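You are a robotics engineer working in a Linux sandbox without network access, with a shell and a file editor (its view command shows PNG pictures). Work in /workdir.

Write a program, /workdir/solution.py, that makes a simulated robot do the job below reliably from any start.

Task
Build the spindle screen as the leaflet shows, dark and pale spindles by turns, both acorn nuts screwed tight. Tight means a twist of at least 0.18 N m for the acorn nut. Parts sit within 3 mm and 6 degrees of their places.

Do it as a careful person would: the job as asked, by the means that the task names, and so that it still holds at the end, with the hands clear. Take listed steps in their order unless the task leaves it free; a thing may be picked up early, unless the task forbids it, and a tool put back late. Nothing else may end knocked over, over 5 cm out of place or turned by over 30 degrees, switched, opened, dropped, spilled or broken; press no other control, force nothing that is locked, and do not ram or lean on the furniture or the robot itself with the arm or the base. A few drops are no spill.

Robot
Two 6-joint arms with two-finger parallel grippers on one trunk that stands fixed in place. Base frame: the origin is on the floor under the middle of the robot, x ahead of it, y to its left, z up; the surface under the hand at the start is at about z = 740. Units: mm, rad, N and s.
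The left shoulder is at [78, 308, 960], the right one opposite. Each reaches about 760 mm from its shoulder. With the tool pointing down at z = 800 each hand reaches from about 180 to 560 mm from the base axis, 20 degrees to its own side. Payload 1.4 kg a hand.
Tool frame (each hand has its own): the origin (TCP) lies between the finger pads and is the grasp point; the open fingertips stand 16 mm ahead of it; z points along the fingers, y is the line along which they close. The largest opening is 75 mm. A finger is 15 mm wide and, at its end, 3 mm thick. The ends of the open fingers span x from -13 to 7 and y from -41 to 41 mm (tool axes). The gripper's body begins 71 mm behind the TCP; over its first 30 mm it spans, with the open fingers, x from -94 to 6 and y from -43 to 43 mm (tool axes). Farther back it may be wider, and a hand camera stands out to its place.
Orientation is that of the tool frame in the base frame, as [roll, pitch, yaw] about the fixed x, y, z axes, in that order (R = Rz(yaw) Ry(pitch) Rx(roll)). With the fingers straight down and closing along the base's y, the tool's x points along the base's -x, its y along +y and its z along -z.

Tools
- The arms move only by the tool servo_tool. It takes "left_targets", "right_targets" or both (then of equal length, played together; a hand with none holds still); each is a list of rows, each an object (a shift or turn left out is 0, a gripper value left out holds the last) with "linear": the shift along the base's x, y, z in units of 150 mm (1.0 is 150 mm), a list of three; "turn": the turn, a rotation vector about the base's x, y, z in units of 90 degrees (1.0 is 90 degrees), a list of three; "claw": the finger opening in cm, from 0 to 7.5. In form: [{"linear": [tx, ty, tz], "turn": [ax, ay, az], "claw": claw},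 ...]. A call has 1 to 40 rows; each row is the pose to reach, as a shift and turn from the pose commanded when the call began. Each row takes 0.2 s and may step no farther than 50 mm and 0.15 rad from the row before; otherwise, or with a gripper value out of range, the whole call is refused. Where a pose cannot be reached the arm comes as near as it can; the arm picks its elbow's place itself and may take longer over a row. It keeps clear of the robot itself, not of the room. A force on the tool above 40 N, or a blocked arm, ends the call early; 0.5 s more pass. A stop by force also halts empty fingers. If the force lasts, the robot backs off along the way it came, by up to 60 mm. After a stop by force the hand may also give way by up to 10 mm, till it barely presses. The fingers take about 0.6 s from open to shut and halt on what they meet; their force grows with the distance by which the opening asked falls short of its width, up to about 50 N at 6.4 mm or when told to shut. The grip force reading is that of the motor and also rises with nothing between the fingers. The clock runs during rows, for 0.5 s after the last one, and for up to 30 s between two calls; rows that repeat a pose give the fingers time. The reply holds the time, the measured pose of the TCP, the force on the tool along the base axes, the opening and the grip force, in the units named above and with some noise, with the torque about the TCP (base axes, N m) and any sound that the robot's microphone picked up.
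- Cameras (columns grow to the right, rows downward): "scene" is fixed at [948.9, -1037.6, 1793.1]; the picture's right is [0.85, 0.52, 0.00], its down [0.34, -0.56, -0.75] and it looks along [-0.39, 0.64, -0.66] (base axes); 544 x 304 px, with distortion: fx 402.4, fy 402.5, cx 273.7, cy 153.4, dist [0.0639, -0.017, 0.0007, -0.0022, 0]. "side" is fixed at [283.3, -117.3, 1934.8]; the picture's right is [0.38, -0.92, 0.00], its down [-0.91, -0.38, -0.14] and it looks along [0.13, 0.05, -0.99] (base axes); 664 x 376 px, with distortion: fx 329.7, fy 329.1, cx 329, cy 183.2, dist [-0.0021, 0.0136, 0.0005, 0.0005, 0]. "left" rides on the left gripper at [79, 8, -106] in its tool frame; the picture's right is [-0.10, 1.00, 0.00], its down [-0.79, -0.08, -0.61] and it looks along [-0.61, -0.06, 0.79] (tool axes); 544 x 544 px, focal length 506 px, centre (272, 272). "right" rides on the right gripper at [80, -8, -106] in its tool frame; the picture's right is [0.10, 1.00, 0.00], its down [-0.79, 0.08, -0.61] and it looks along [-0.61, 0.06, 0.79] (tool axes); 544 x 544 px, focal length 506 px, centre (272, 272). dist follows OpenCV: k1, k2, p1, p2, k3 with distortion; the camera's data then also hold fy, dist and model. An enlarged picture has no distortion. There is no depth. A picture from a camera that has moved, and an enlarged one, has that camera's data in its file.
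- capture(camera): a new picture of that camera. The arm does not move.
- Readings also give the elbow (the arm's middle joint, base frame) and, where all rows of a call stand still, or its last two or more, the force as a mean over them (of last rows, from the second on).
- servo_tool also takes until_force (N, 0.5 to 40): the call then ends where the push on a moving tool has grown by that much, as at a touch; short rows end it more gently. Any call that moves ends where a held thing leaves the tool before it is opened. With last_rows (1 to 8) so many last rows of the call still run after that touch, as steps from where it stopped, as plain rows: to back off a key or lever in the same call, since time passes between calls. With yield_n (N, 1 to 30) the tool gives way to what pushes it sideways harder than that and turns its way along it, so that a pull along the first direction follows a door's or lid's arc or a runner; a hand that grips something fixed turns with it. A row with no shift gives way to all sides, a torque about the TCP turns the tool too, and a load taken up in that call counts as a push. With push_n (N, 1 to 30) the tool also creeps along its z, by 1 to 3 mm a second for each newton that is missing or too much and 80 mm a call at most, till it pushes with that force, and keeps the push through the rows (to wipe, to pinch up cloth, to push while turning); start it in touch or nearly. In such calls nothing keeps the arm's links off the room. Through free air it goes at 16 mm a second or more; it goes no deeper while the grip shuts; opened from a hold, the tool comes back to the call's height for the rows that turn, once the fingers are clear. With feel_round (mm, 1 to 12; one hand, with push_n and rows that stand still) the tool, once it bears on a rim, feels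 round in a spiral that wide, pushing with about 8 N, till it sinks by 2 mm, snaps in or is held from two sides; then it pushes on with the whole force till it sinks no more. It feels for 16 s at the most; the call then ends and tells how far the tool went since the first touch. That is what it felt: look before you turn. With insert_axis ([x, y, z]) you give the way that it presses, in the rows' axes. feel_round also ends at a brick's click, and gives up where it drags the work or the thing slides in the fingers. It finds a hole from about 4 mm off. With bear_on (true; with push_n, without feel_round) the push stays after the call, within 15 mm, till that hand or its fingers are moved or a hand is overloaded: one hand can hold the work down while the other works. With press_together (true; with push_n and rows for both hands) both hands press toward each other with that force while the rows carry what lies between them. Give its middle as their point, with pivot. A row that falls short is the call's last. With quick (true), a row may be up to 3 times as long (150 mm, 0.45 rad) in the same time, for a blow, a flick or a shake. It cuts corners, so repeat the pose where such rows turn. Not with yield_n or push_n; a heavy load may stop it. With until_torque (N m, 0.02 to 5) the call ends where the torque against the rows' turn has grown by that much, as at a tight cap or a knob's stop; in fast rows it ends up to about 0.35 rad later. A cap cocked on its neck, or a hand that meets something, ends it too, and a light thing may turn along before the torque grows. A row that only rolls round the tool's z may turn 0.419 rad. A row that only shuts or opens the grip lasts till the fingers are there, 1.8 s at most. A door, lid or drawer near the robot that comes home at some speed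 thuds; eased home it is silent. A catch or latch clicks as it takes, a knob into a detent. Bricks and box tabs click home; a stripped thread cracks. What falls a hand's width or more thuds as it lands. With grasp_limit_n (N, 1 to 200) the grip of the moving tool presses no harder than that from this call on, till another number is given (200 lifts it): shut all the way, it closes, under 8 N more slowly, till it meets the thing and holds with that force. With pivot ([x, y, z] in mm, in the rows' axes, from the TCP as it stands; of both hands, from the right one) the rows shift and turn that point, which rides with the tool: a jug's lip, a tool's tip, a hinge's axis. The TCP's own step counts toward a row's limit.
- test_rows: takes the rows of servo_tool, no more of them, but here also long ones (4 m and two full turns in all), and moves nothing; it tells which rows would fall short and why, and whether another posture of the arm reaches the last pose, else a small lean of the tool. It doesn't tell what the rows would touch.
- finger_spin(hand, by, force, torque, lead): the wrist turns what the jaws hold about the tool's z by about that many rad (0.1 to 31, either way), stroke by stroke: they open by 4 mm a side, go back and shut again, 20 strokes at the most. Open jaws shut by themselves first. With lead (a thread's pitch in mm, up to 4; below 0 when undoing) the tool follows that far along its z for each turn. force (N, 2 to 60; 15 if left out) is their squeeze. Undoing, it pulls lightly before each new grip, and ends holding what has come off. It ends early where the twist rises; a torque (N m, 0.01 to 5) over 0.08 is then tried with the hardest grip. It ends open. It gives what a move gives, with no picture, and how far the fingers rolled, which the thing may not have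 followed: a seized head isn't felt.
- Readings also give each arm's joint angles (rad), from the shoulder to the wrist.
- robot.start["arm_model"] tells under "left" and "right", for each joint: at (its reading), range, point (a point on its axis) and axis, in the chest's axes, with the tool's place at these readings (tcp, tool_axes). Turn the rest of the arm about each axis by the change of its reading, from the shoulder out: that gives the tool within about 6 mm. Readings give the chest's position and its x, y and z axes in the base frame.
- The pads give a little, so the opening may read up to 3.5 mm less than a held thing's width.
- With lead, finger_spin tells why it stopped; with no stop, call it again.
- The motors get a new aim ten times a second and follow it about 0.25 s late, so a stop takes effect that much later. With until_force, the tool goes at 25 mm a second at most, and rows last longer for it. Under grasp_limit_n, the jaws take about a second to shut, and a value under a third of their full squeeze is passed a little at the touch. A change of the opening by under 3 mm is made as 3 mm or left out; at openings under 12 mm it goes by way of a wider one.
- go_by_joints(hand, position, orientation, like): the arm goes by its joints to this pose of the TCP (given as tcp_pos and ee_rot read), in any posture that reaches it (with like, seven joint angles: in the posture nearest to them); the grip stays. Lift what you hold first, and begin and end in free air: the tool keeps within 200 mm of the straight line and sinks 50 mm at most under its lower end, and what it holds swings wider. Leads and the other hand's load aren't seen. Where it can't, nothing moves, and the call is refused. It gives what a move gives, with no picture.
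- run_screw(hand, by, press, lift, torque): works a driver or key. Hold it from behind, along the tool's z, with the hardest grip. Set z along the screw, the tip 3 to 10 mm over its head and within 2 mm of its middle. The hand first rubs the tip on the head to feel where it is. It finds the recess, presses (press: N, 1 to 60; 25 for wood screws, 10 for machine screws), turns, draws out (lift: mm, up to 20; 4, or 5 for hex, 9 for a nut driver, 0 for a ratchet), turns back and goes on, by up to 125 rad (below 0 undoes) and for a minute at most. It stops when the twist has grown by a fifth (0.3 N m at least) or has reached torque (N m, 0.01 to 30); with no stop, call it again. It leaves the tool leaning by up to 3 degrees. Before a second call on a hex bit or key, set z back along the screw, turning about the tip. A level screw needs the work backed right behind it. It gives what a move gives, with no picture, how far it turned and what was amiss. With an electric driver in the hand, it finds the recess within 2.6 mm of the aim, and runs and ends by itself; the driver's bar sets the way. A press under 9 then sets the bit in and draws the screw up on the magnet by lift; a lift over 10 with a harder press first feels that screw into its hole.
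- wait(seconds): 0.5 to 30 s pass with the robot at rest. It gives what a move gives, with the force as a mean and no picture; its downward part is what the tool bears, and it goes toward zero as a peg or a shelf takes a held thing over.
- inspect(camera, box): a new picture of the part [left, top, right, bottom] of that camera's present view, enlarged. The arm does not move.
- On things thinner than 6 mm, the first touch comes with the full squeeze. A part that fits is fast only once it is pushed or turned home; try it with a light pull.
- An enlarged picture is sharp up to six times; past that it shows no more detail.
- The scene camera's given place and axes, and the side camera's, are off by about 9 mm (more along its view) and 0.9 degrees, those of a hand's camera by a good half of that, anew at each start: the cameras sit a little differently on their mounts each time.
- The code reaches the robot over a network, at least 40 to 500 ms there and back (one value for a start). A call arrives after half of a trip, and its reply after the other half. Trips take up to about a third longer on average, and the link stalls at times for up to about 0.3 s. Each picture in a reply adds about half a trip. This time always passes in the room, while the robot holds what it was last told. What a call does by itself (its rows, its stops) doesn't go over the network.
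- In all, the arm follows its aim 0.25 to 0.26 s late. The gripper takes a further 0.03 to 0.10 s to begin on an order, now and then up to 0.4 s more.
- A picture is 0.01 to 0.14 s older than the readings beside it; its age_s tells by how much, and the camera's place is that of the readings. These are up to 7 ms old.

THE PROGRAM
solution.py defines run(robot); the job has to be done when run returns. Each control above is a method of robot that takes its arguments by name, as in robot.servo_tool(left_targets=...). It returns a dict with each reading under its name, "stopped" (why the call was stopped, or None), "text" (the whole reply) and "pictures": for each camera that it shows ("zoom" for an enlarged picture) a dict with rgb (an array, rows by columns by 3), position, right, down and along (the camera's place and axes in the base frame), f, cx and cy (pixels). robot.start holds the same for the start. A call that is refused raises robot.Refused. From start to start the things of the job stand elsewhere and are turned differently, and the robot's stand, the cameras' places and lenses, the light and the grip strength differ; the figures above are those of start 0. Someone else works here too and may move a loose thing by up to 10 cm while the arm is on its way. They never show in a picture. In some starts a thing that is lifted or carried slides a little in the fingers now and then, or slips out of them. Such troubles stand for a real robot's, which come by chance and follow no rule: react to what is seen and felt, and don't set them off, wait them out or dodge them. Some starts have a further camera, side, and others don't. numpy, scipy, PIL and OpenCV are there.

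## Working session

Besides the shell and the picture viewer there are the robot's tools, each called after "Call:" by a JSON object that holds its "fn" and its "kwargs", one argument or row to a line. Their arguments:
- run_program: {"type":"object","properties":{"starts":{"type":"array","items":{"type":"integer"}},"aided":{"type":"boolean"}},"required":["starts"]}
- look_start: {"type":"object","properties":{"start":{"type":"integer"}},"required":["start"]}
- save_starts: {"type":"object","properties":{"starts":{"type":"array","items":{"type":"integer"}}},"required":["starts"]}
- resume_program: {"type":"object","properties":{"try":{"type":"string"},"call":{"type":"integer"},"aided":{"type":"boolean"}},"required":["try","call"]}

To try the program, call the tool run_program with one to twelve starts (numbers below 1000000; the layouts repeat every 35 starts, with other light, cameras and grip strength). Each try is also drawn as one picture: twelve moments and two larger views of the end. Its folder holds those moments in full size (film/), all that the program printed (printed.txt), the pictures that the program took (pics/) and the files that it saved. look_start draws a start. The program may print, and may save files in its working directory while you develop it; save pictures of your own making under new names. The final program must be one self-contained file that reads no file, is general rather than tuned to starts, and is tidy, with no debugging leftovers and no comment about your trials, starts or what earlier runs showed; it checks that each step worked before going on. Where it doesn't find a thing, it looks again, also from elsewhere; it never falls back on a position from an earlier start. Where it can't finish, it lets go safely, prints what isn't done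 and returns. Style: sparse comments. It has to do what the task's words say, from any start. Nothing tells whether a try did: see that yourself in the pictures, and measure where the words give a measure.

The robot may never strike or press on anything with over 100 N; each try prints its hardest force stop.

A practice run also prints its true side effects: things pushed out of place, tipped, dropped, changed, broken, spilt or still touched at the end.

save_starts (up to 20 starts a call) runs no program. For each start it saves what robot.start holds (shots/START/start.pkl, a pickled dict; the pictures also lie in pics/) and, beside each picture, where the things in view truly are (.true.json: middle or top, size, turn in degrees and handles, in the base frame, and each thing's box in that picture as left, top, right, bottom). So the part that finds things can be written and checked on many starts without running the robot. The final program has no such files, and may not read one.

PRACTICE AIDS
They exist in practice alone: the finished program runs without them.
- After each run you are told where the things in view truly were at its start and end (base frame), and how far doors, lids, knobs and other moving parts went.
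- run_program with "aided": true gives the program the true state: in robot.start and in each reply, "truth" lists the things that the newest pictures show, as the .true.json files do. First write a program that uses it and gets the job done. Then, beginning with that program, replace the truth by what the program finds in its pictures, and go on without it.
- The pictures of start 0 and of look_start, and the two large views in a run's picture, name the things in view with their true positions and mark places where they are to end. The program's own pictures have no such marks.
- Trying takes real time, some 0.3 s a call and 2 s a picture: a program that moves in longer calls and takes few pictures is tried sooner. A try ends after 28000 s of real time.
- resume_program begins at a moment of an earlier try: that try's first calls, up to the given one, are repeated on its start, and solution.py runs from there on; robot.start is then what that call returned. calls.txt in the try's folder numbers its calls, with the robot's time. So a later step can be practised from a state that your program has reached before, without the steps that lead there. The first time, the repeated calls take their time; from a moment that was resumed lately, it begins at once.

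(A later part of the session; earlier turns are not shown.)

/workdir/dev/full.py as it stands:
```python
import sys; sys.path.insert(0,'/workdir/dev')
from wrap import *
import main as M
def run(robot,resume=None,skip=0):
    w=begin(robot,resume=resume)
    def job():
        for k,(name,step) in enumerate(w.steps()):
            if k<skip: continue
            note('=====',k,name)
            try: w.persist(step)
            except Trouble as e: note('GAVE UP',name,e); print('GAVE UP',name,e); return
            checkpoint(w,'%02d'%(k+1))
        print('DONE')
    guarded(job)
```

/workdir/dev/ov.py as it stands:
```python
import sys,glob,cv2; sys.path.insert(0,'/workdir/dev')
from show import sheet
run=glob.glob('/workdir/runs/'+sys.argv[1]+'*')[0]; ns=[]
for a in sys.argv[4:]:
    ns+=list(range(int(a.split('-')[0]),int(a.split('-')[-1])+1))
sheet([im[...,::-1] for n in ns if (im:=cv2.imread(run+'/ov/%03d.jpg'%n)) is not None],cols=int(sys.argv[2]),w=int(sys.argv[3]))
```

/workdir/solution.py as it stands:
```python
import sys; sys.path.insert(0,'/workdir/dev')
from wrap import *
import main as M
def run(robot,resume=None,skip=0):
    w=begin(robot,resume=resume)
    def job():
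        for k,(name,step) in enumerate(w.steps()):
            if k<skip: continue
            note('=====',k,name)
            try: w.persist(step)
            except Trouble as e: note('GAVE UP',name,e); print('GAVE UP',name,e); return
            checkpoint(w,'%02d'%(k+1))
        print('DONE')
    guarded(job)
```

Call:
{"fn": "run_program", "kwargs": {
  "starts": [0,15,11,26,16,33]
}}

```text
start 0: the program ran to its end; ended at 1786 s after 958 calls; force stops 0; side effects: none; picture: runs/020_start0/film.png
truly, at the start (base frame, mm): screen plinth middle [563.0, -117.0, 843.0], turned -86.0 degrees; bobbin spindle middle [422.0, -375.0, 789.0], turned -90.0 degrees; ball spindle middle [545.0, 281.0, 789.0], turned -98.0 degrees; bobbin spindle middle [422.0, -425.0, 789.0], turned -90.0 degrees; ball spindle middle [551.0, 330.0, 789.0], turned -98.0 degrees; ball spindle middle [538.0, 231.0, 789.0], turned -98.0 degrees; bobbin spindle middle [423.0, -475.0, 789.0], turned -90.0 degrees; ball spindle middle [531.0, 182.0, 789.0], turned -98.0 degrees; bobbin spindle middle [423.0, -525.0, 789.0], turned -90.0 degrees; ball spindle middle [602.0, 298.0, 789.0], turned -98.0 degrees; ball spindle middle [596.0, 248.0, 789.0], turned -98.0 degrees; bobbin spindle middle [478.0, -449.0, 789.0], turned -90.0 degrees; ball spindle middle [589.0, 199.0, 789.0], turned -98.0 degrees; bobbin spindle middle [478.0, -499.0, 789.0], turned -90.0 degrees; pierced rail middle [446.0, -91.0, 751.0], turned -83.0 degrees; inlaid rail middle [342.0, -97.0, 751.0], turned -92.0 degrees
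truly, at the end (base frame, mm): screen plinth middle [403.0, -56.0, 843.0], turned -92.0 degrees; bobbin spindle middle [403.0, -56.0, 803.0], turned -2.0 degrees; ball spindle middle [400.0, -139.0, 883.0], turned -94.0 degrees; bobbin spindle middle [406.0, 28.0, 803.0], turned -3.0 degrees; ball spindle middle [405.0, -14.0, 803.0], turned -152.0 degrees; ball spindle middle [398.0, -182.0, 803.0], turned -152.0 degrees; bobbin spindle middle [398.0, -181.0, 883.0], turned -18.0 degrees; ball spindle middle [408.0, 70.0, 803.0], turned -126.0 degrees; bobbin spindle middle [408.0, 70.0, 884.0], turned 9.0 degrees; ball spindle middle [407.0, 28.0, 884.0], turned -103.0 degrees; ball spindle middle [403.0, -56.0, 883.0], turned -165.0 degrees; bobbin spindle middle [401.0, -97.0, 883.0], turned -48.0 degrees; ball spindle middle [402.0, -98.0, 803.0], turned -137.0 degrees; bobbin spindle middle [405.0, -14.0, 883.0], turned -13.0 degrees; pierced rail middle [403.0, -55.0, 843.0], turned -92.0 degrees; inlaid rail middle [402.0, -57.0, 936.0], turned -92.0 degrees
GAVE UP the second nut there is no room to turn the nut

start 15: the program ran to its end; ended at 2133 s after 1289 calls; force stops 0; side effects: sc acorn2 is still touched; picture: runs/020_start15/film.png
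truly, at the start (base frame, mm): screen plinth middle [605.0, 77.0, 843.0], turned 178.0 degrees; bobbin spindle middle [541.0, -178.0, 789.0], turned -103.0 degrees; ball spindle middle [516.0, 293.0, 789.0], turned -94.0 degrees; bobbin spindle middle [530.0, -227.0, 789.0], turned -103.0 degrees; ball spindle middle [519.0, 343.0, 789.0], turned -94.0 degrees; ball spindle middle [512.0, 243.0, 789.0], turned -94.0 degrees; bobbin spindle middle [519.0, -275.0, 789.0], turned -103.0 degrees; ball spindle middle [509.0, 193.0, 789.0], turned -94.0 degrees; bobbin spindle middle [508.0, -324.0, 789.0], turned -103.0 degrees; ball spindle middle [573.0, 314.0, 789.0], turned -94.0 degrees; ball spindle middle [569.0, 264.0, 789.0], turned -94.0 degrees; bobbin spindle middle [578.0, -263.0, 789.0], turned -103.0 degrees; ball spindle middle [566.0, 214.0, 789.0], turned -94.0 degrees; bobbin spindle middle [567.0, -312.0, 789.0], turned -103.0 degrees; pierced rail middle [229.0, 80.0, 751.0], turned -91.0 degrees; inlaid rail middle [286.0, 71.0, 751.0], turned -88.0 degrees
truly, at the end (base frame, mm): screen plinth middle [404.0, -66.0, 843.0], turned -92.0 degrees; bobbin spindle middle [405.0, -25.0, 883.0], turned -75.0 degrees; ball spindle middle [408.0, 59.0, 803.0], turned -150.0 degrees; bobbin spindle middle [400.0, -192.0, 884.0], turned -76.0 degrees; ball spindle middle [403.0, -109.0, 803.0], turned -149.0 degrees; ball spindle middle [401.0, -193.0, 803.0], turned -151.0 degrees; bobbin spindle middle [407.0, 17.0, 803.0], turned -32.0 degrees; ball spindle middle [404.0, -67.0, 883.0], turned -152.0 degrees; bobbin spindle middle [407.0, 58.0, 882.0], turned -33.0 degrees; ball spindle middle [402.0, -151.0, 884.0], turned -151.0 degrees; ball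 spindle middle [405.0, -25.0, 803.0], turned -135.0 degrees; bobbin spindle middle [404.0, -67.0, 803.0], turned -108.0 degrees; ball spindle middle [406.0, 17.0, 883.0], turned -166.0 degrees; bobbin spindle middle [402.0, -151.0, 803.0], turned -103.0 degrees; pierced rail middle [404.0, -67.0, 843.0], turned -91.0 degrees; inlaid rail middle [405.0, -66.0, 933.0], turned -91.0 degrees
GAVE UP the second nut the nut has moved in the fingers

start 11: the program ran to its end; ended at 2642 s after 1538 calls; force stops 2, the hardest at 40 N; side effects: sc acorn1 is still touched; picture: runs/020_start11/film.png
truly, at the start (base frame, mm): screen plinth middle [509.0, -23.0, 843.0], turned -92.0 degrees; bobbin spindle middle [488.0, -289.0, 789.0], turned -102.0 degrees; ball spindle middle [387.0, 366.0, 789.0], turned -106.0 degrees; bobbin spindle middle [477.0, -338.0, 789.0], turned -102.0 degrees; ball spindle middle [402.0, 413.0, 789.0], turned -106.0 degrees; ball spindle middle [373.0, 318.0, 789.0], turned -106.0 degrees; bobbin spindle middle [466.0, -387.0, 789.0], turned -102.0 degrees; ball spindle middle [359.0, 270.0, 789.0], turned -106.0 degrees; bobbin spindle middle [456.0, -436.0, 789.0], turned -102.0 degrees; ball spindle middle [447.0, 374.0, 789.0], turned -106.0 degrees; ball spindle middle [433.0, 326.0, 789.0], turned -106.0 degrees; bobbin spindle middle [526.0, -374.0, 789.0], turned -102.0 degrees; ball spindle middle [419.0, 278.0, 789.0], turned -106.0 degrees; bobbin spindle middle [515.0, -423.0, 789.0], turned -102.0 degrees; pierced rail middle [279.0, -60.0, 751.0], turned -78.0 degrees; inlaid rail middle [180.0, -16.0, 751.0], turned 93.0 degrees
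truly, at the end (base frame, mm): screen plinth middle [412.0, -14.0, 843.0], turned -90.0 degrees; bobbin spindle middle [412.0, -14.0, 803.0], turned -30.0 degrees; ball spindle middle [411.0, -56.0, 803.0], turned -166.0 degrees; bobbin spindle middle [410.0, -55.0, 883.0], turned -56.0 degrees; ball spindle middle [412.0, 28.0, 803.0], turned -165.0 degrees; ball spindle middle [411.0, -140.0, 803.0], turned -164.0 degrees; bobbin spindle middle [411.0, -98.0, 803.0], turned -89.0 degrees; ball spindle middle [410.0, -97.0, 883.0], turned -169.0 degrees; bobbin spindle middle [411.0, 28.0, 883.0], turned -48.0 degrees; ball spindle middle [412.0, 70.0, 884.0], turned 179.0 degrees; ball spindle middle [410.0, -13.0, 883.0], turned -179.0 degrees; bobbin spindle middle [410.0, -139.0, 883.0], turned -56.0 degrees; ball spindle middle [412.0, 112.0, 803.0], turned -135.0 degrees; bobbin spindle middle [412.0, 70.0, 803.0], turned -15.0 degrees; pierced rail middle [411.0, -14.0, 843.0], turned -90.0 degrees; inlaid rail middle [411.0, -15.0, 935.0], turned 90.0 degrees
GAVE UP the second nut the nut does not go in

start 26: the program ran to its end; ended at 1472 s after 806 calls; force stops 0; side effects: none; picture: runs/020_start26/film.png
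truly, at the start (base frame, mm): screen plinth middle [418.0, 65.0, 843.0], turned -82.0 degrees; bobbin spindle middle [316.0, -241.0, 789.0], turned -77.0 degrees; ball spindle middle [411.0, 422.0, 789.0], turned -81.0 degrees; bobbin spindle middle [327.0, -290.0, 789.0], turned -77.0 degrees; ball spindle middle [403.0, 471.0, 789.0], turned -81.0 degrees; ball spindle middle [419.0, 372.0, 789.0], turned -81.0 degrees; bobbin spindle middle [339.0, -338.0, 789.0], turned -77.0 degrees; ball spindle middle [427.0, 323.0, 789.0], turned -81.0 degrees; bobbin spindle middle [350.0, -387.0, 789.0], turned -77.0 degrees; ball spindle middle [461.0, 455.0, 789.0], turned -81.0 degrees; ball spindle middle [469.0, 406.0, 789.0], turned -81.0 degrees; bobbin spindle middle [387.0, -302.0, 789.0], turned -77.0 degrees; ball spindle middle [477.0, 356.0, 789.0], turned -81.0 degrees; bobbin spindle middle [398.0, -350.0, 789.0], turned -77.0 degrees; pierced rail middle [270.0, 119.0, 751.0], turned -92.0 degrees; inlaid rail middle [185.0, 19.0, 751.0], turned -88.0 degrees
truly, at the end (base frame, mm): screen plinth middle [418.0, 65.0, 843.0], turned -82.0 degrees; bobbin spindle middle [430.0, -18.0, 803.0], turned -81.0 degrees; ball spindle middle [431.0, -18.0, 883.0], turned -171.0 degrees; bobbin spindle middle [407.0, 149.0, 803.0], turned -70.0 degrees; ball spindle middle [413.0, 107.0, 803.0], turned -127.0 degrees; ball spindle middle [436.0, -60.0, 803.0], turned -127.0 degrees; bobbin spindle middle [402.0, 190.0, 883.0], turned -23.0 degrees; ball spindle middle [418.0, 65.0, 883.0], turned -157.0 degrees; bobbin spindle middle [425.0, 24.0, 883.0], turned -21.0 degrees; ball spindle middle [424.0, 23.0, 803.0], turned -140.0 degrees; ball spindle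 middle [407.0, 148.0, 883.0], turned -82.0 degrees; bobbin spindle middle [419.0, 65.0, 803.0], turned -65.0 degrees; ball spindle middle [401.0, 190.0, 803.0], turned -112.0 degrees; bobbin spindle middle [414.0, 107.0, 883.0], turned -22.0 degrees; pierced rail middle [419.0, 65.0, 843.0], turned -82.0 degrees; inlaid rail middle [419.0, 65.0, 923.0], turned -82.0 degrees
GAVE UP the first nut the right arm was stopped on its way

start 16: the program ran to its end; ended at 1757 s after 1043 calls; force stops 0; side effects: none; picture: runs/020_start16/film.png
truly, at the start (base frame, mm): screen plinth middle [543.0, 7.0, 843.0], turned -172.0 degrees; bobbin spindle middle [457.0, -274.0, 789.0], turned -69.0 degrees; ball spindle middle [375.0, 281.0, 789.0], turned -99.0 degrees; bobbin spindle middle [475.0, -321.0, 789.0], turned -69.0 degrees; ball spindle middle [383.0, 331.0, 789.0], turned -99.0 degrees; ball spindle middle [367.0, 232.0, 789.0], turned -99.0 degrees; bobbin spindle middle [494.0, -367.0, 789.0], turned -69.0 degrees; ball spindle middle [359.0, 182.0, 789.0], turned -99.0 degrees; bobbin spindle middle [512.0, -414.0, 789.0], turned -69.0 degrees; ball spindle middle [433.0, 297.0, 789.0], turned -99.0 degrees; ball spindle middle [425.0, 248.0, 789.0], turned -99.0 degrees; bobbin spindle middle [536.0, -324.0, 789.0], turned -69.0 degrees; ball spindle middle [417.0, 199.0, 789.0], turned -99.0 degrees; bobbin spindle middle [554.0, -371.0, 789.0], turned -69.0 degrees; pierced rail middle [209.0, 161.0, 751.0], turned 90.0 degrees; inlaid rail middle [222.0, -281.0, 751.0], turned -101.0 degrees
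truly, at the end (base frame, mm): screen plinth middle [354.0, -107.0, 843.0], turned -100.0 degrees; bobbin spindle middle [361.0, -66.0, 883.0], turned -55.0 degrees; ball spindle middle [355.0, -107.0, 883.0], turned -160.0 degrees; bobbin spindle middle [348.0, -148.0, 883.0], turned -41.0 degrees; ball spindle middle [333.0, -231.0, 803.0], turned -172.0 degrees; ball spindle middle [362.0, -66.0, 803.0], turned -145.0 degrees; bobbin spindle middle [332.0, -230.0, 883.0], turned -24.0 degrees; ball spindle middle [347.0, -148.0, 803.0], turned -132.0 degrees; bobbin spindle middle [377.0, 17.0, 883.0], turned 2.0 degrees; ball spindle middle [369.0, -25.0, 883.0], turned 171.0 degrees; ball spindle middle [376.0, 17.0, 803.0], turned -130.0 degrees; bobbin spindle middle [354.0, -107.0, 803.0], turned 8.0 degrees; ball spindle middle [340.0, -190.0, 883.0], turned -159.0 degrees; bobbin spindle middle [369.0, -25.0, 803.0], turned 5.0 degrees; pierced rail middle [355.0, -107.0, 843.0], turned 80.0 degrees; inlaid rail middle [354.0, -108.0, 937.0], turned -100.0 degrees
GAVE UP the second nut there is no room to turn the nut

start 33: the program ran to its end; ended at 2173 s after 1119 calls; force stops 0; side effects: none; picture: runs/020_start33/film.png
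truly, at the start (base frame, mm): screen plinth middle [627.0, -6.0, 843.0], turned -90.0 degrees; bobbin spindle middle [442.0, -209.0, 789.0], turned -97.0 degrees; ball spindle middle [492.0, 353.0, 789.0], turned -58.0 degrees; bobbin spindle middle [436.0, -259.0, 789.0], turned -97.0 degrees; ball spindle middle [466.0, 396.0, 789.0], turned -58.0 degrees; ball spindle middle [518.0, 311.0, 789.0], turned -58.0 degrees; bobbin spindle middle [429.0, -308.0, 789.0], turned -97.0 degrees; ball spindle middle [544.0, 268.0, 789.0], turned -58.0 degrees; bobbin spindle middle [423.0, -358.0, 789.0], turned -97.0 degrees; ball spindle middle [525.0, 404.0, 789.0], turned -58.0 degrees; ball spindle middle [552.0, 361.0, 789.0], turned -58.0 degrees; bobbin spindle middle [487.0, -291.0, 789.0], turned -97.0 degrees; ball spindle middle [578.0, 319.0, 789.0], turned -58.0 degrees; bobbin spindle middle [481.0, -340.0, 789.0], turned -97.0 degrees; pierced rail middle [465.0, 35.0, 751.0], turned -77.0 degrees; inlaid rail middle [354.0, 56.0, 751.0], turned -86.0 degrees
truly, at the end (base frame, mm): screen plinth middle [384.0, 55.0, 843.0], turned -90.0 degrees; bobbin spindle middle [384.0, -70.0, 883.0], turned -56.0 degrees; ball spindle middle [384.0, 181.0, 803.0], turned -90.0 degrees; bobbin spindle middle [383.0, 14.0, 883.0], turned -46.0 degrees; ball spindle middle [384.0, -71.0, 803.0], turned -135.0 degrees; ball spindle middle [385.0, 13.0, 803.0], turned -107.0 degrees; bobbin spindle middle [384.0, -29.0, 803.0], turned -73.0 degrees; ball spindle middle [383.0, -28.0, 883.0], turned -146.0 degrees; bobbin spindle middle [383.0, 97.0, 883.0], turned -11.0 degrees; ball spindle middle [384.0, 97.0, 803.0], turned -105.0 degrees; ball spindle middle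 [383.0, 55.0, 883.0], turned -136.0 degrees; bobbin spindle middle [384.0, 181.0, 884.0], turned -11.0 degrees; ball spindle middle [383.0, 139.0, 884.0], turned -56.0 degrees; bobbin spindle middle [385.0, 55.0, 803.0], turned 2.0 degrees; pierced rail middle [384.0, 56.0, 843.0], turned -90.0 degrees; inlaid rail middle [384.0, 54.0, 935.0], turned -90.0 degrees
GAVE UP the second nut there is no room to turn the nut
```

```bash
cd /workdir; for s in 0 15 11 26 16 33; do echo "#### $s"; grep -E "TROUBLE|MISS|FOUND|SOUND|!!|GAVE|CRASH|END|MOVE|STOW|DRAW|SHAKE|SCREW|lies|now " runs/020_start$s/log.txt | cut -c1-190 | head -40; done
```

```text
#### 0
[25 87s] MOVE [ 555.2 -114.5] 93.92 [410. -60.] 90.00 2
[38 108s] STOW nut [376. 200.] 0.00 36.00
[62 143s] STOW inlaid rail [296. -60.] 90.00 39.00
[89 195s] STOW pierced rail [312. 360.] 90.00 40.18
[128 277s]    now [400.6 -55.1 740. ] 89.37
[192 395s] MISSED
[423 786s] lies -0.95 [True, True] [0.  0.1 0.3] [-0.2  0.   0. ]
[683 1205s] lies -1.49 [True, True] [-0.2 -0.2  0. ] [-0.5  0.1 -0. ]
[713 1251s] SCREW 10.00 34
[780 1473s] !! servo_tool stopped in row 19 (right hand): the torque grew by the amount asked; the commanded pose is now the measured one ["right joints allow a turn about the tool's z of: [
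[841 1569s] MISSED
[852 1582s] TROUBLE Trouble('the nut does not go in')
[867 1615s] MISSED
[905 1660s] TROUBLE Trouble('the nut does not go in')
[905 1660s] STOW nut [408. 200.] 0.00 39.00
[954 1768s] SCREW 10.00 4
[954 1768s] TROUBLE Trouble('there is no room to turn the nut')
[958 1786s] SCREW 10.00 4
[958 1786s] TROUBLE Trouble('there is no room to turn the nut')
[958 1786s] SCREW 10.00 4
[958 1786s] TROUBLE Trouble('there is no room to turn the nut')
[958 1786s] SCREW 10.00 4
[958 1786s] TROUBLE Trouble('there is no room to turn the nut')
[958 1786s] SCREW 10.00 4
[958 1786s] TROUBLE Trouble('there is no room to turn the nut')
[958 1786s] GAVE UP the second nut there is no room to turn the nut
[958 1786s] END real 3109s cpu 124s
#### 15
[28 85s] MOVE [598.8  81.1] 178.50 [436.  -76.8] -150.32 1
[41 109s] STOW inlaid rail [296. 260.] 90.00 36.57
[42 112s] !! servo_tool stopped in row 6 (left hand): the held thing left the tool; the commanded pose is now the measured one ["left joints allow a turn about the tool's z of: [1.047, -3.14
[42 112s] TROUBLE Trouble('the inlaid rail slipped out of the fingers')
[44 119s] MISSING inlaid rail [306.4 176.5 764. ]
[50 130s] FOUND inlaid rail [294.8 122.9 740. ] True
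[50 130s] MOVE [599.9  81.5] 178.52 [436.  -76.8] -150.32 1
[63 148s] STOW inlaid rail [296. 260.] 90.00 38.96
[98 213s]    now [430.6 -81.9 740.1] -150.86
[98 213s] MOVE [430.6 -81.9] -150.86 [400. -60.] -90.00 2
[111 235s] STOW nut [ 272. -300.] 0.00 46.13
[152 315s]    now [392.2 -64.6 740. ] -89.60
[386 679s]    SHAKE 2.74 99.74 [0.  0.1 1. ]
[409 714s] lies -0.91 [True, True] [-0.1 -0.2  0.1] [ 0. -0.  0.]
[663 1094s] lies -1.09 [True, True] [-0.5  0.3 -0.2] [ 0.6 -0.  -0.1]
[675 1112s] !! servo_tool stopped in row 3 (left hand): the held thing left the tool; the commanded pose is now the measured one ["left joints allow a turn about the tool's z of: [2.094, -1.
[675 1112s] TROUBLE Trouble('the nut slipped out of the fingers')
[678 1126s] MISSING nut [434.4 389.7 768.8]
[683 1132s] FOUND nut [435.6 389.9 740. ] True
[694 1145s] TROUBLE Trouble('the nut slipped out of the fingers')
[695 1146s] !! servo_tool stopped in row 1 (left hand): the held thing left the tool; the commanded pose is now the measured one ["left joints allow a turn about the tool's z of: [2.443, -1.
[695 1146s] TROUBLE Trouble("the left arm can't get clear")
[696 1151s] MISSING nut [436.  390.6 768.7]
[701 1158s] FOUND nut [438.  392.4 740. ] True
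[735 1206s] SCREW 10.00 34
[810 1432s] !! servo_tool stopped in row 17 (left hand): the torque grew by the amount asked; the commanded pose is now the measured one ["left joints allow a turn about the tool's z of: [1.
[858 1505s] MISSED
[868 1514s] MISSED
[889 1537s] TROUBLE Trouble('the nut does not go in')
[915 1581s] MISSED
[926 1592s] MISSED
[936 1602s] MISSED
[946 1612s] MISSED
[947 1613s] TROUBLE Trouble('the nut does not go in')
[947 1613s] STOW nut [ 400. -320.] 0.00 42.00
[997 1711s] MISSED
[1029 1744s] MISSED
[1030 1745s] TROUBLE Trouble('the nut does not go in')
[1074 1814s] MISSED
[1084 1826s] MISSED
#### 11
[25 78s] MOVE [510.4 -24.2] 87.46 [430. -15.] 90.00 2
[38 99s] STOW nut [320. 100.] 0.00 39.00
[72 152s]    now [418.1 -14.6 740. ] 90.30
[339 583s] lies -0.99 [True, True] [-0.5  0.   0.1] [-0.1 -0.   0. ]
[406 679s] TROUBLE Trouble('the pale spindle is not where it was')
[563 907s] DRAW right 8 9.05
[592 983s]    now [189.4 -17.4 740. ] 92.82
[592 983s] DRAW right 8 9.04
[618 1041s]    now [188.9 -17.  740. ] 92.70
[618 1041s] DRAW right 8 9.05
[641 1096s]    now [193.3 -15.9 740. ] 92.65
[653 1112s] !! servo_tool stopped in row 1 (right hand): the force on the tool passed its limit at 40 N (the readings are from after the stop); the commanded pose is now the measured one ["r
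[654 1113s] TROUBLE Trouble('the fingers missed the inlaid rail')
[680 1181s] !! servo_tool stopped in row 1 (right hand): the force on the tool passed its limit at 40 N (the readings are from after the stop); the commanded pose is now the measured one ["r
[681 1182s] TROUBLE Trouble('the fingers missed the inlaid rail')
[727 1282s] MISSED
[731 1288s] TROUBLE Trouble('the plinth has been moved')
[732 1294s] STOW inlaid rail [264.   0.] 96.00 39.54
[813 1422s] lies -1.68 [True, True] [-0.7 -0.4  0. ] [-0.6 -0.1  0. ]
[846 1472s] SCREW 10.00 34
[919 1700s] !! servo_tool stopped in row 4 (right hand): the torque grew by the amount asked; the commanded pose is now the measured one ["right joints allow a turn about the tool's z of: [3
[925 1708s] !! servo_tool stopped in row 4 (right hand): the torque grew by the amount asked; the commanded pose is now the measured one ["right joints allow a turn about the tool's z of: [3
[930 1716s] !! servo_tool stopped in row 4 (right hand): the torque grew by the amount asked; the commanded pose is now the measured one ["right joints allow a turn about the tool's z of: [3
[934 1722s] !! servo_tool stopped in row 4 (right hand): the torque grew by the amount asked; the commanded pose is now the measured one ["right joints allow a turn about the tool's z of: [3
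[939 1729s] !! servo_tool stopped in row 5 (right hand): the torque grew by the amount asked; the commanded pose is now the measured one ["right joints allow a turn about the tool's z of: [3
[946 1738s] !! servo_tool stopped in row 4 (right hand): the torque grew by the amount asked; the commanded pose is now the measured one ["right joints allow a turn about the tool's z of: [3
[951 1745s] !! servo_tool stopped in row 4 (right hand): the torque grew by the amount asked; the commanded pose is now the measured one ["right joints allow a turn about the tool's z of: [3
[957 1753s] !! servo_tool stopped in row 4 (right hand): the torque grew by the amount asked; the commanded pose is now the measured one ["right joints allow a turn about the tool's z of: [3
[963 1761s] !! servo_tool stopped in row 4 (right hand): the torque grew by the amount asked; the commanded pose is now the measured one ["right joints allow a turn about the tool's z of: [3
[969 1769s] !! servo_tool stopped in row 5 (right hand): the torque grew by the amount asked; the commanded pose is now the measured one ["right joints allow a turn about the tool's z of: [3
[976 1778s] !! servo_tool stopped in row 4 (right hand): the torque grew by the amount asked; the commanded pose is now the measured one ["right joints allow a turn about the tool's z of: [3
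[980 1784s] !! servo_tool stopped in row 5 (right hand): the torque grew by the amount asked; the commanded pose is now the measured one ["right joints allow a turn about the tool's z of: [3
[985 1792s] !! servo_tool stopped in row 4 (right hand): the torque grew by the amount asked; the commanded pose is now the measured one ["right joints allow a turn about the tool's z of: [3
[989 1798s] !! servo_tool stopped in row 4 (right hand): the torque grew by the amount asked; the commanded pose is now the measured one ["right joints allow a turn about the tool's z of: [3
[993 1804s] !! servo_tool stopped in row 4 (right hand): the torque grew by the amount asked; the commanded pose is now the measured one ["right joints allow a turn about the tool's z of: [3
[997 1810s] !! servo_tool stopped in row 4 (right hand): the torque grew by the amount asked; the commanded pose is now the measured one ["right joints allow a turn about the tool's z of: [3
[1001 1817s] !! servo_tool stopped in row 4 (right hand): the torque grew by the amount asked; the commanded pose is now the measured one ["right joints allow a turn about the tool's z of: [
[1005 1823s] !! servo_tool stopped in row 4 (right hand): the torque grew by the amount asked; the commanded pose is now the measured one ["right joints allow a turn about the tool's z of: [
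[1010 1830s] !! servo_tool stopped in row 4 (right hand): the torque grew by the amount asked; the commanded pose is now the measured one ["right joints allow a turn about the tool's z of: [
[1014 1837s] !! servo_tool stopped in row 4 (right hand): the torque grew by the amount asked; the commanded pose is now the measured one ["right joints allow a turn about the tool's z of: [
#### 26
[175 318s] MISSED
[322 546s] lies -1.78 [True, True] [0.4 0.2 0.2] [-0.1  0.  -0. ]
[532 867s] DRAW right 8 9.10
[566 963s]    now [186.3  21.1 740. ] 91.63
[566 963s] DRAW right 8 9.10
[598 1056s]    now [189.3  21.3 740. ] 91.66
[650 1139s] TROUBLE Trouble('the inlaid rail has moved in the fingers')
[650 1139s] STOW inlaid rail [288.  60.] 90.00 38.95
[679 1197s] !! servo_tool stopped in row 3 (left hand): the held thing left the tool; the commanded pose is now the measured one ["left joints allow a turn about the tool's z of: [1.222, -2.
[679 1197s] TROUBLE Trouble('the inlaid rail slipped out of the fingers')
[681 1208s] MISSING inlaid rail [297.8  57.1 765.4]
[687 1220s] FOUND inlaid rail [300.6  57.3 740. ] True
[744 1306s] lies -0.77 [True, True] [-0.4 -0.4  0.2] [-0.6 -0.   0. ]
[777 1364s] SCREW 20.00 32
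[782 1382s] !! servo_tool None ['right hand out of reach, approached as far as the arm can: row 15 (row 15: joint 4 at its end (1 is at the shoulder); short by 4.0 mm and 0.035 rad)', "right
[782 1382s] TROUBLE Trouble('the right arm was stopped on its way')
[784 1391s] SCREW 20.00 31
[786 1398s] !! servo_tool None ['right hand out of reach, approached as far as the arm can: row 5 (row 5: joint 4 at its end (1 is at the shoulder); short by 9.0 mm and 0.052 rad)', "right j
[786 1398s] TROUBLE Trouble('the right arm was stopped on its way')
[788 1405s] SCREW 20.00 31
[790 1413s] !! servo_tool None ['right hand out of reach, approached as far as the arm can: row 5 (row 5: joint 4 at its end (1 is at the shoulder); short by 19.0 mm and 0.087 rad)', "right 
[790 1413s] TROUBLE Trouble('the right arm was stopped on its way')
[792 1420s] SCREW 30.00 32
[794 1427s] !! servo_tool None ['right hand out of reach, approached as far as the arm can: row 6 (row 6: joint 4 at its end (1 is at the shoulder); short by 21.0 mm and 0.087 rad)', "right 
[794 1427s] TROUBLE Trouble('the right arm was stopped on its way')
[796 1435s] SCREW 20.00 31
[798 1442s] !! servo_tool None ['right hand out of reach, approached as far as the arm can: row 4 (row 4: joint 4 at its end (1 is at the shoulder); short by 10.0 mm and 0.052 rad)', "right 
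[798 1442s] TROUBLE Trouble('the right arm was stopped on its way')
[800 1449s] SCREW 30.00 32
[802 1457s] !! servo_tool None ['right hand out of reach, approached as far as the arm can: row 7 (row 7: joint 4 at its end (1 is at the shoulder); short by 9.0 mm and 0.052 rad)', "right j
[802 1457s] TROUBLE Trouble('the right arm was stopped on its way')
[804 1465s] SCREW 20.00 31
[806 1472s] !! servo_tool None ['right hand out of reach, approached as far as the arm can: row 6 (row 6: joint 4 at its end (1 is at the shoulder); short by 11.0 mm and 0.052 rad)', "right 
[806 1472s] TROUBLE Trouble('the right arm was stopped on its way')
[806 1472s] GAVE UP the first nut the right arm was stopped on its way
[806 1472s] END real 1744s cpu 113s
#### 16
[25 88s] MOVE [542.7   5.1] 7.55 [ 360. -105.] 80.00 2
[42 111s] STOW nut [ 472. -180.] 0.00 37.15
[66 141s] STOW inlaid rail [ 264. -460.] 108.00 36.57
[108 240s]    now [ 353.5 -110.2  740. ] 80.34
[406 677s] lies -0.92 [True, True] [ 0.5 -0.2  0.2] [-0.1 -0.  -0.1]
[688 1072s] TROUBLE Trouble('the inlaid rail does not go in')
[744 1141s]    SHAKE 0.39 2.76 [ 0.3 -0.6 11.9]
[745 1146s]    SHAKE 1.02 2.86 [0.6 0.4 9.1]
[746 1150s]    SHAKE 0.94 2.44 [-1.6 -3.4  8.2]
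[747 1154s]    SHAKE 0.52 2.36 [-1.6 -0.7 10.5]
[756 1172s] lies 2.36 [True, True] [ 0.2 -0.3  0.1] [-0.4  0.  -0. ]
[786 1215s] SCREW 10.00 34
[853 1435s] !! servo_tool stopped in row 9 (right hand): the torque grew by the amount asked; the commanded pose is now the measured one ["right joints allow a turn about the tool's z of: [2
[888 1494s] MISSED
[919 1532s] MISSED
[929 1543s] TROUBLE Trouble('the nut does not go in')
[984 1619s] TROUBLE Trouble('the nut does not go in')
[984 1619s] STOW nut [480.  20.] 0.00 36.59
[1033 1722s]    SHAKE 0.72 2.37 [ 1.3 -3.1 18.7]
[1034 1726s]    SHAKE 0.54 2.16 [-0.2 -2.1 20.5]
[1035 1730s]    SHAKE 0.60 2.35 [ 0.5 -3.1 17.1]
[1036 1734s]    SHAKE 0.56 1.93 [-0.3 -3.9 18.1]
[1039 1740s] SCREW 10.00 5
[1039 1740s] TROUBLE Trouble('there is no room to turn the nut')
[1043 1757s] SCREW 20.00 6
[1043 1757s] TROUBLE Trouble('there is no room to turn the nut')
[1043 1757s] SCREW 10.00 5
[1043 1757s] TROUBLE Trouble('there is no room to turn the nut')
[1043 1757s] SCREW 20.00 6
[1043 1757s] TROUBLE Trouble('there is no room to turn the nut')
[1043 1757s] SCREW 20.00 6
[1043 1757s] TROUBLE Trouble('there is no room to turn the nut')
[1043 1757s] GAVE UP the second nut there is no room to turn the nut
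[1043 1757s] END real 3272s cpu 139s
#### 33
[25 95s] MISSING inlaid rail [0. 0. 0.]
[30 109s] FOUND inlaid rail [354.2  58.1 740. ] True
[30 109s] MOVE [628.7  -3.7] 89.99 [483.   24.3] 47.74 1
[41 127s] STOW inlaid rail [296. 180.] 90.00 38.00
[70 179s] STOW pierced rail [ 352. -420.] 90.00 36.00
[101 251s]    now [476.1  28.3 740. ] 48.09
[101 251s] MOVE [476.1  28.3] 48.09 [400.  60.] 90.00 2
[130 312s]    now [389.   54.9 740. ] 90.56
[406 795s] lies -1.20 [True, True] [ 0.4 -0.4  0.3] [-0.1  0.   0. ]
[681 1273s] lies -1.20 [True, True] [ 0.3 -0.4  0. ] [-0.5  0.1 -0. ]
[687 1289s] TROUBLE Trouble('the nut has been moved')
[722 1359s] SCREW 10.00 34
[790 1589s] !! servo_tool stopped in row 15 (right hand): the torque grew by the amount asked; the commanded pose is now the measured one ["right joints allow a turn about the tool's z of: [
[819 1641s] MISSED
[838 1667s] MISSED
[860 1694s] MISSED
[861 1696s] TROUBLE Trouble('the nut does not go in')
[913 1780s] TROUBLE Trouble('the nut does not go in')
[913 1780s] STOW nut [488. 220.] 0.00 36.00
[997 1936s] TROUBLE Trouble('the nut does not go in')
[1032 2006s] MISSED
[1050 2028s] TROUBLE Trouble('the nut does not go in')
[1050 2028s] STOW nut [384. 320.] 0.00 48.00
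[1090 2121s] MISSED
[1115 2154s] SCREW 10.00 5
[1115 2154s] TROUBLE Trouble('there is no room to turn the nut')
[1119 2173s] SCREW 10.00 5
[1119 2173s] TROUBLE Trouble('there is no room to turn the nut')
[1119 2173s] SCREW 10.00 5
[1119 2173s] TROUBLE Trouble('there is no room to turn the nut')
[1119 2173s] GAVE UP the second nut there is no room to turn the nut
[1119 2173s] END real 4302s cpu 174s
```

```bash
cd /workdir; awk '/===== 18/,0' runs/020_start0/log.txt | cut -c1-200 | grep -v "^\[.*\]    back" | head -190
```

```text
[683 1205s] ===== 18 the first nut
[683 1205s] plan nut 11.43 ('right', [-0.0, 0.0, -1.0, 0.0, -0.0, 21.0])
[686 1212s]   pic 143 right study 0.4s jump 0.5 0.1 n 3 bad []
[686 1212s] seen True 0.43 [-0.  -0.4 -0. ] [0. 0. 0.]
[688 1215s]   pic 144 right study 0.1s jump 0.6 0.1 n 3 bad []
[688 1215s] seen True 0.35 [ 0.  -0.4 -0. ] [0. 0. 0.]
[690 1218s] settled 1.03 [-0.6 -0.1  0.8] [0.4 0.3 0.1]
[691 1219s] opening 25.70 [-3.3 -0.5  1. ]
[692 1219s]   pic 145 right study 0.3s jump 0.3 0.2 n 3 bad []
[695 1223s] lifted [ 0.6  0.1 23.6] [ 0.  -0.1  0.1] [ 0.4 -0.3 -3.3] 25.70
[698 1230s]   pic 146 right study 0.2s jump 0.4 0.2 n 12 bad []
[700 1234s]   pic 147 left study 0.1s jump 0.3 0.2 n 6 bad []
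[702 1238s]   pic 148 left study 0.1s jump 0.5 0.2 n 7 bad []
[702 1238s] in hand [ 0.1 -0.1 -0. ] [ 0.1  0.2 -0.1] doubt 0.29
[703 1239s]    down 19.00 0.19 19.04 [6.5 1.3 2. ]
[704 1240s]    down 14.00 0.07 14.31 [6.  1.7 0.6]
[705 1240s]   pic 149 right study 0.2s jump 0.1 0.1 n 12 bad []
[705 1240s] in hand [-0.1  0.   0. ] [ 0. -0. -0.] doubt 0.30
[706 1242s]    down 9.00 0.47 8.81 [6.2 1.9 1.4]
[707 1243s]    push 0.33 5.20 [5.2 0.6 1.4]
[708 1244s]    push 0.67 3.08 [4.5 1.1 1.2]
[709 1245s]    push 0.75 0.12 [5.1 0.4 2.1]
[710 1246s]    home 0.75 -0.89 [5.5 0.5 9.6]
[711 1247s] on rod -0.89
[713 1251s] SCREW 10.00 34
[718 1267s]   pic 150 right study 0.5s jump 0.5 0.2 n 5 bad []
[718 1267s] seen True 0.60 [0.1 0.1 0.4] [0. 0. 0.]
[720 1269s]   pic 151 right study 0.2s jump 0.7 0.2 n 5 bad []
[720 1269s] seen True 0.47 [0.1 0.1 0.5] [0. 0. 0.]
[721 1271s] settled 0.73 [ 0.4 -0.6 -0.3] [-0.1  0.2 -0.6]
[723 1278s]    stroke True 0.00 26.00 0.10 [ 2.4 -0.1  3.9] [ 0.7  0.  -0.5] [-0.4 -0.6  0.9]
[727 1290s]    stroke True 0.46 25.10 0.04 [ 5.3 -0.4  3.7] [ 0.3 -0.1  0.4] [-0.5 -0.4  1.9]
[729 1294s]   pic 152 right study 0.4s jump 0.3 0.2 n 5 bad []
[729 1294s]    look True [-167.9   -0.1  200.4]
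[731 1302s]    stroke True 0.91 25.50 0.06 [2.2 0.2 0.5] [-1.2 -0.7  0.1] [-0.3  0.1  1.9]
[734 1313s]    stroke True 1.36 26.00 0.06 [-4.4 -1.8  0.3] [-1.4  0.1  0.3] [-0.2  0.   1.9]
[737 1324s]    stroke True 1.82 25.30 0.02 [ 1.5 -0.6  3. ] [-1.1 -1.   0.2] [-0.2 -0.2  2. ]
[740 1335s]    stroke True 2.27 25.70 0.06 [-1.7 -0.8  1.3] [-2.   1.2 -0.2] [-0.1  0.2  2. ]
[742 1339s]   pic 153 right study 0.5s jump 0.4 0.1 n 5 bad []
[742 1339s]    look True [-168.    -0.1  198.1]
[744 1347s]    stroke True 2.72 25.50 0.08 [-4.1 -1.4 -4. ] [ 0.3 -0.1 -1.1] [-0.3  0.2  1.3]
[747 1358s]    stroke True 3.18 25.30 0.07 [-2.3 -1.1  0.3] [-1.6 -0.3 -0.8] [0.  0.3 1.5]
[750 1368s]    stroke True 3.63 26.00 0.06 [ 2.3 -1.1 -0.9] [-1.6  0.7 -0.5] [0.2 0.4 2.1]
[753 1379s]    stroke True 4.08 25.50 0.08 [4.9 0.7 1.3] [-1.9  0.4  0.4] [0.2 0.  1.8]
[755 1383s]   pic 154 right study 0.6s jump 0.3 0.1 n 5 bad []
[755 1383s]    look True [-168.    -0.1  195.8]
[758 1392s]    stroke True 4.54 25.10 0.06 [-5.4 -1.7  0.3] [-0.4 -0.1 -1.6] [-0.5  0.2  1.9]
[760 1396s]   pic 155 right study 0.5s jump 0.2 0.1 n 5 bad []
[760 1396s]    look True [-168.    -0.1  195.2]
[762 1404s]    stroke True 4.99 26.00 0.05 [0.8 0.4 1.2] [-0.9  0.4 -1.1] [-0.3  0.1  2. ]
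[765 1415s]    stroke True 5.44 25.10 0.06 [-2.3 -1.1 -0.5] [-1.2  0.2 -0.8] [-0.2 -0.1  1.9]
[768 1427s]    stroke True 5.90 25.50 0.11 [ 2.2 -0.1  0.8] [-1.6 -0.3 -1.4] [-0.2  0.2  1.9]
[771 1438s]    stroke True 6.35 25.70 0.07 [-1.5  0.2  1.9] [-2.   0.1 -0.4] [-0.2  0.1  1.8]
[773 1442s]   pic 156 right study 0.5s jump 0.9 0.2 n 5 bad []
[773 1442s]    look True [-168.    -0.1  193.9]
[775 1450s]    stroke True 6.80 25.10 0.12 [-2.9 -1.5  0.5] [-2.1  0.4 -1.5] [-0.2  0.2  2.2]
[778 1462s]    stroke True 7.26 26.00 0.18 [4.  0.1 2.8] [-2.3  0.9 -1. ] [-0.   0.5  2.7]
[780 1473s] !! servo_tool stopped in row 19 (right hand): the torque grew by the amount asked; the commanded pose is now the measured one ["right joints allow a turn about the tool's z of: [1.745, -2.
[780 1473s]    stroke False 7.71 25.30 -0.13 [0.7 1.6 0.5] [-1.8 -1.  -1.1] [-0.1  0.2 56.1]
[781 1474s]    proof 0.15 [-0.5 -1.2  0.7]
[782 1476s]    proof 0.41 [-3.1 -2.   0. ]
[787 1483s]   pic 157 right study 1.0s jump 0.3 0.2 n 13 bad []
[787 1483s] nut True [-168.1   -0.1  191.5]
[787 1483s] CHECKPOINT 19 787
[787 1483s] ===== 19 the second nut
[787 1483s] plan nut 6.40 ('left', [0.15, -0.09, -0.98, 0.0, 0.0, 21.0])
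[791 1493s]   pic 158 left study 0.4s jump 0.3 0.0 n 4 bad []
[791 1493s] seen True 0.33 [-0.2  0.2 -0. ] [0. 0. 0.]
[793 1495s]   pic 159 left study 0.1s jump 0.5 0.1 n 3 bad []
[793 1495s] seen True 0.29 [-0.2  0.3 -0. ] [0. 0. 0.]
[794 1497s] settled 0.69 [ 0.1 -0.4  0.5] [0.1 0.  0.3]
[795 1499s] opening 26.00 [ 0.2 -0.5  2.7]
[796 1499s]   pic 160 left study 0.3s jump 0.5 0.2 n 3 bad []
[799 1503s] lifted [ 1.1 -0.3 24.5] [-0.2 -0.4  0.1] [ 0.   0.1 -3.8] 26.00
[802 1514s]   pic 161 left study 0.5s jump 1.4 0.2 n 5 bad []
[804 1519s]   pic 162 right study 0.1s jump 0.1 0.2 n 4 bad []
[806 1524s]   pic 163 right study 0.2s jump 1.0 0.1 n 10 bad []
[806 1524s] in hand [ 0.1  0.  -0.4] [ 0.2 -0.3 -0. ] doubt 0.33
[807 1525s]    down 25.00 1.04 24.29 [-3.5  2.6 -3.8]
[808 1526s]    down 19.00 0.88 21.92 [ 5.  -1.3  8.9]
[809 1528s]    down 14.00 0.69 18.60 [ 2.8 -1.4 14.7]
[810 1528s]   pic 164 left study 0.2s jump 0.5 0.3 n 4 bad []
[810 1528s] in hand [-0.4 -0.  -0.4] [-0.1  0.4 -0. ] doubt 0.41
[811 1529s]    down 9.00 1.48 14.92 [ 0.6 -0.1 25.5]
[812 1531s]    down 25.00 1.10 18.80 [-3.7  3.4  9.9]
[813 1531s]   pic 165 left study 0.2s jump 0.5 0.2 n 4 bad []
[816 1538s]   pic 166 right study 0.4s jump 1.7 0.2 n 3 bad []
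[816 1538s] in hand [ 0.7 -0.3 -2.7] [ 1.   3.  -0.2] doubt 3.01
[817 1540s]    down 25.00 2.38 22.72 [-4.2  2.2  4.3]
[818 1541s]    down 25.00 1.73 23.48 [ 5.1 -2.9  8.3]
[819 1542s]    down 19.00 1.12 21.57 [ 3.8 -0.9 13. ]
[820 1543s]    down 14.00 2.23 11.59 [0.2 0.6 4.2]
[821 1543s]   pic 167 left study 0.6s jump 0.4 0.1 n 5 bad ['pale spindle']
[821 1543s] in hand [ 2.1  0.2 -0.5] [-0.5  2.2  0.2] doubt 0.86
[822 1545s]    down 9.00 2.58 9.27 [-1.4  0.8  7. ]
[823 1546s]    down 25.00 4.43 22.76 [-3.8  1.  -0.5]
[824 1546s]   pic 168 left study 0.6s jump 0.3 0.1 n 4 bad []
[826 1551s]   pic 169 right study 0.5s jump 0.3 0.1 n 10 bad ['nut']
[826 1551s] in hand [-0.7 -0.1  0.4] [ 0.  -0.2 -0. ] doubt 0.48
[827 1553s]    down 25.00 3.06 23.15 [-2.  -0.1 -1.1]
[828 1554s]    down 25.00 2.01 24.20 [ 4.8 -3.2  2.5]
[829 1555s]    down 19.00 1.68 22.32 [ 3.7 -3.4  7.8]
[830 1556s]    down 14.00 1.96 14.68 [ 1.7 -0.8  5.5]
[831 1556s]   pic 170 left study 0.7s jump 0.8 0.2 n 6 bad ['pierced rail', 'pale spindle']
[831 1556s] in hand [-0.1  0.1 -0.1] [ 0.   0.3 -0. ] doubt 0.52
[832 1558s]    down 9.00 2.89 13.51 [ 1.6 -1.  17.1]
[833 1560s]    down 25.00 0.55 18.57 [-5.6  1.6 -4. ]
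[834 1560s]   pic 171 left study 0.6s jump 0.2 0.1 n 6 bad ['pierced rail', 'pale spindle']
[836 1563s]   pic 172 right study 0.6s jump 0.7 0.1 n 10 bad []
[836 1563s] in hand [ 0.1 -0.1  0. ] [ 0.1  0.2 -0. ] doubt 0.41
[837 1565s]    down 19.00 0.09 18.33 [-5.   1.5 -2.9]
[838 1566s]    down 14.00 1.45 15.88 [ 0.1 -1.9  2. ]
[839 1566s]   pic 173 left study 0.6s jump 0.4 0.1 n 5 bad ['pale spindle']
[839 1566s] in hand [ 0.  0. -0.] [ 0.   0.1 -0. ] doubt 0.40
[840 1568s]    down 9.00 1.16 13.67 [ 2.5 -1.7 14.1]
[841 1569s]    push 1.21 12.76 [ 1.3 -0.9 18.7]
[841 1569s] MISSED
[842 1570s]    down 25.00 1.73 16.63 [-6.   2.2 -3. ]
[843 1570s]   pic 174 left study 0.8s jump 0.3 0.2 n 6 bad ['nut']
[845 1573s]   pic 175 right study 0.8s jump 0.4 0.3 n 11 bad []
[845 1573s] in hand [-1.6  0.9  0.4] [-0.8  1.6  0.3] doubt 4.16
[846 1575s]    down 25.00 1.58 22.20 [ 0.6 -1.3 -0.7]
[847 1576s]    down 25.00 0.44 24.50 [ 1.2 -0.5 -2.9]
[848 1577s]    down 19.00 3.33 19.60 [ 5.5 -2.7  0.7]
[849 1578s]    down 14.00 1.15 16.85 [ 2.6 -1.1  3.2]
[850 1578s]   pic 176 left study 0.7s jump 0.4 0.1 n 6 bad []
[850 1578s] in hand [ 0.5 -0.6  0.8] [ 0.2 -0.7 -0.2] doubt 0.43
[851 1580s]    down 9.00 1.42 9.63 [ 3.7 -1.8  5.6]
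[852 1582s]    down 25.00 2.98 23.79 [-6.1  1.4 -3.7]
[852 1582s] TROUBLE Trouble('the nut does not go in')
[856 1593s]   pic 177 left study 0.2s jump 0.3 0.2 n 5 bad []
[859 1602s]   pic 178 right study 0.1s jump 0.1 0.1 n 3 bad []
[861 1608s]   pic 179 right study 0.7s jump 1.1 0.2 n 10 bad []
[861 1608s] in hand [ 1.  -0.5 -1. ] [ 0.1  0.9 -0. ] doubt 4.15
[862 1610s]    down 25.00 3.18 24.77 [-2.5  1.1 -2.9]
[863 1611s]    down 19.00 2.03 22.23 [-0.1  0.4  0.8]
[864 1612s]    down 14.00 0.96 14.81 [-0.5  0.9  2.5]
[865 1612s]   pic 180 left study 0.7s jump 0.4 0.1 n 6 bad ['pierced rail', 'pale spindle']
[865 1612s] in hand [ 0.5  0.2 -0.1] [ 0.2  1.2 -0. ] doubt 0.62
[866 1614s]    down 9.00 0.72 13.35 [-0.1  1.1 13.8]
[867 1615s]    push 0.75 12.91 [ 0.2 -0.4 20.6]
[867 1615s] MISSED
[868 1617s]    down 25.00 2.77 15.82 [-6.2  2.1 -1.8]
[869 1617s]   pic 181 left study 0.8s jump 0.4 0.1 n 6 bad ['pale spindle']
[871 1620s]   pic 182 right study 0.6s jump 1.1 0.1 n 9 bad []
[871 1620s] in hand [ 0.4  0.4 -1.2] [ 1.3  2.5 -0.4] doubt 4.15
[872 1622s]    down 25.00 0.90 24.17 [ 5.1 -3.8  2.6]
[873 1624s]    down 25.00 2.00 25.21 [ 6.3 -2.3  1.6]
[874 1625s]    down 19.00 1.35 21.43 [0.2 0.6 1.5]
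[875 1626s]    down 14.00 0.75 15.48 [0.5 0.  2.4]
[876 1626s]   pic 183 left study 0.5s jump 0.5 0.1 n 6 bad ['pale spindle']
[876 1626s] in hand [ 0.9 -0.1 -0.3] [0.1 2.1 0.3] doubt 1.04
[877 1628s]    down 9.00 1.45 9.39 [1.  0.1 6. ]
[878 1629s]    down 25.00 3.47 22.75 [-5.3  2.6 -2.4]
[879 1629s]   pic 184 left study 0.4s jump 0.6 0.1 n 6 bad []
[881 1632s]   pic 185 right study 0.2s jump 0.6 0.1 n 9 bad []
[881 1632s] in hand [-0.  -0.2  0.1] [ 0.2 -0.1 -0. ] doubt 0.41
[882 1633s]    down 25.00 1.89 22.69 [ 1.3 -0.6  0.5]
[883 1634s]    down 25.00 0.09 24.96 [ 5.3 -3.8  2.8]
[884 1636s]    down 19.00 1.80 20.78 [1. 0. 2.]
[885 1637s]    down 14.00 1.66 15.16 [0.  0.2 2. ]
[886 1637s]   pic 186 left study 0.2s jump 0.4 0.1 n 6 bad []
[886 1637s] in hand [ 0.1 -0.2  0.1] [-0.1  0.1  0.1] doubt 0.48
[887 1638s]    down 9.00 2.27 9.35 [ 1.6 -0.2  6.2]
[888 1640s]    down 25.00 3.38 22.49 [-5.9  2.  -3.6]
[889 1640s]   pic 187 left study 0.5s jump 0.6 0.1 n 6 bad []
[891 1643s]   pic 188 right study 0.1s jump 0.5 0.2 n 8 bad []
[891 1643s] in hand [-0.3  0.   0.4] [0.1 0.1 0.5] doubt 0.40
[892 1644s]    down 19.00 0.89 18.29 [ 3.3 -1.5  1.9]
[893 1646s]    down 14.00 1.35 14.51 [ 3.9 -2.   3.1]
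[894 1646s]   pic 189 left study 0.6s jump 0.2 0.1 n 6 bad []
[894 1646s] in hand [ 0.1 -0.2  0.2] [-0.2 -0.1  0. ] doubt 0.47
[895 1648s]    down 9.00 1.35 9.96 [ 1.5 -1.8  4.6]
[896 1649s]    down 25.00 4.07 26.09 [-5.4  1.9 -2.7]
[897 1649s]   pic 190 left study 0.2s jump 0.4 0.1 n 6 bad []
[899 1652s]   pic 191 right study 0.4s jump 1.2 0.3 n 8 bad []
[899 1652s] in hand [-0.5 -0.   0.5] [0.4 0.3 0.7] doubt 0.27
[900 1654s]    down 25.00 1.46 24.18 [ 5.2 -2.7  2.7]
[901 1656s]    down 19.00 0.01 21.09 [1.  0.1 0.2]
[902 1657s]    down 14.00 2.20 13.24 [ 1.1 -0.4  2.9]
[903 1657s]   pic 192 left study 0.7s jump 0.3 0.1 n 6 bad []
[903 1657s] in hand [ 0. -0. -0.] [0.1 0.  0.1] doubt 0.43
[904 1659s]    down 9.00 2.05 11.01 [-0.5  0.6  4.3]
[905 1660s]    down 25.00 3.08 22.92 [-6.   2.2 -3.6]
[905 1660s] TROUBLE Trouble('the nut does not go in')
[905 1660s] STOW nut [408. 200.] 0.00 39.00
[912 1689s]   pic 193 left study 0.1s jump 0.6 0.1 n 3 bad []
[913 1690s]    down 18 2.12 18.69 [-0.4  0.5  1.8]
[914 1692s]    down 9 0.94 8.12 [-3.9  1.1  1.4]
[917 1695s] set down 0.64 0.62 [-6.2  3.  12.4]
```

```bash
cd /workdir; python dev/ov.py 020_start0 4 450 157-164 166-169
```

```text
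(no output)
```

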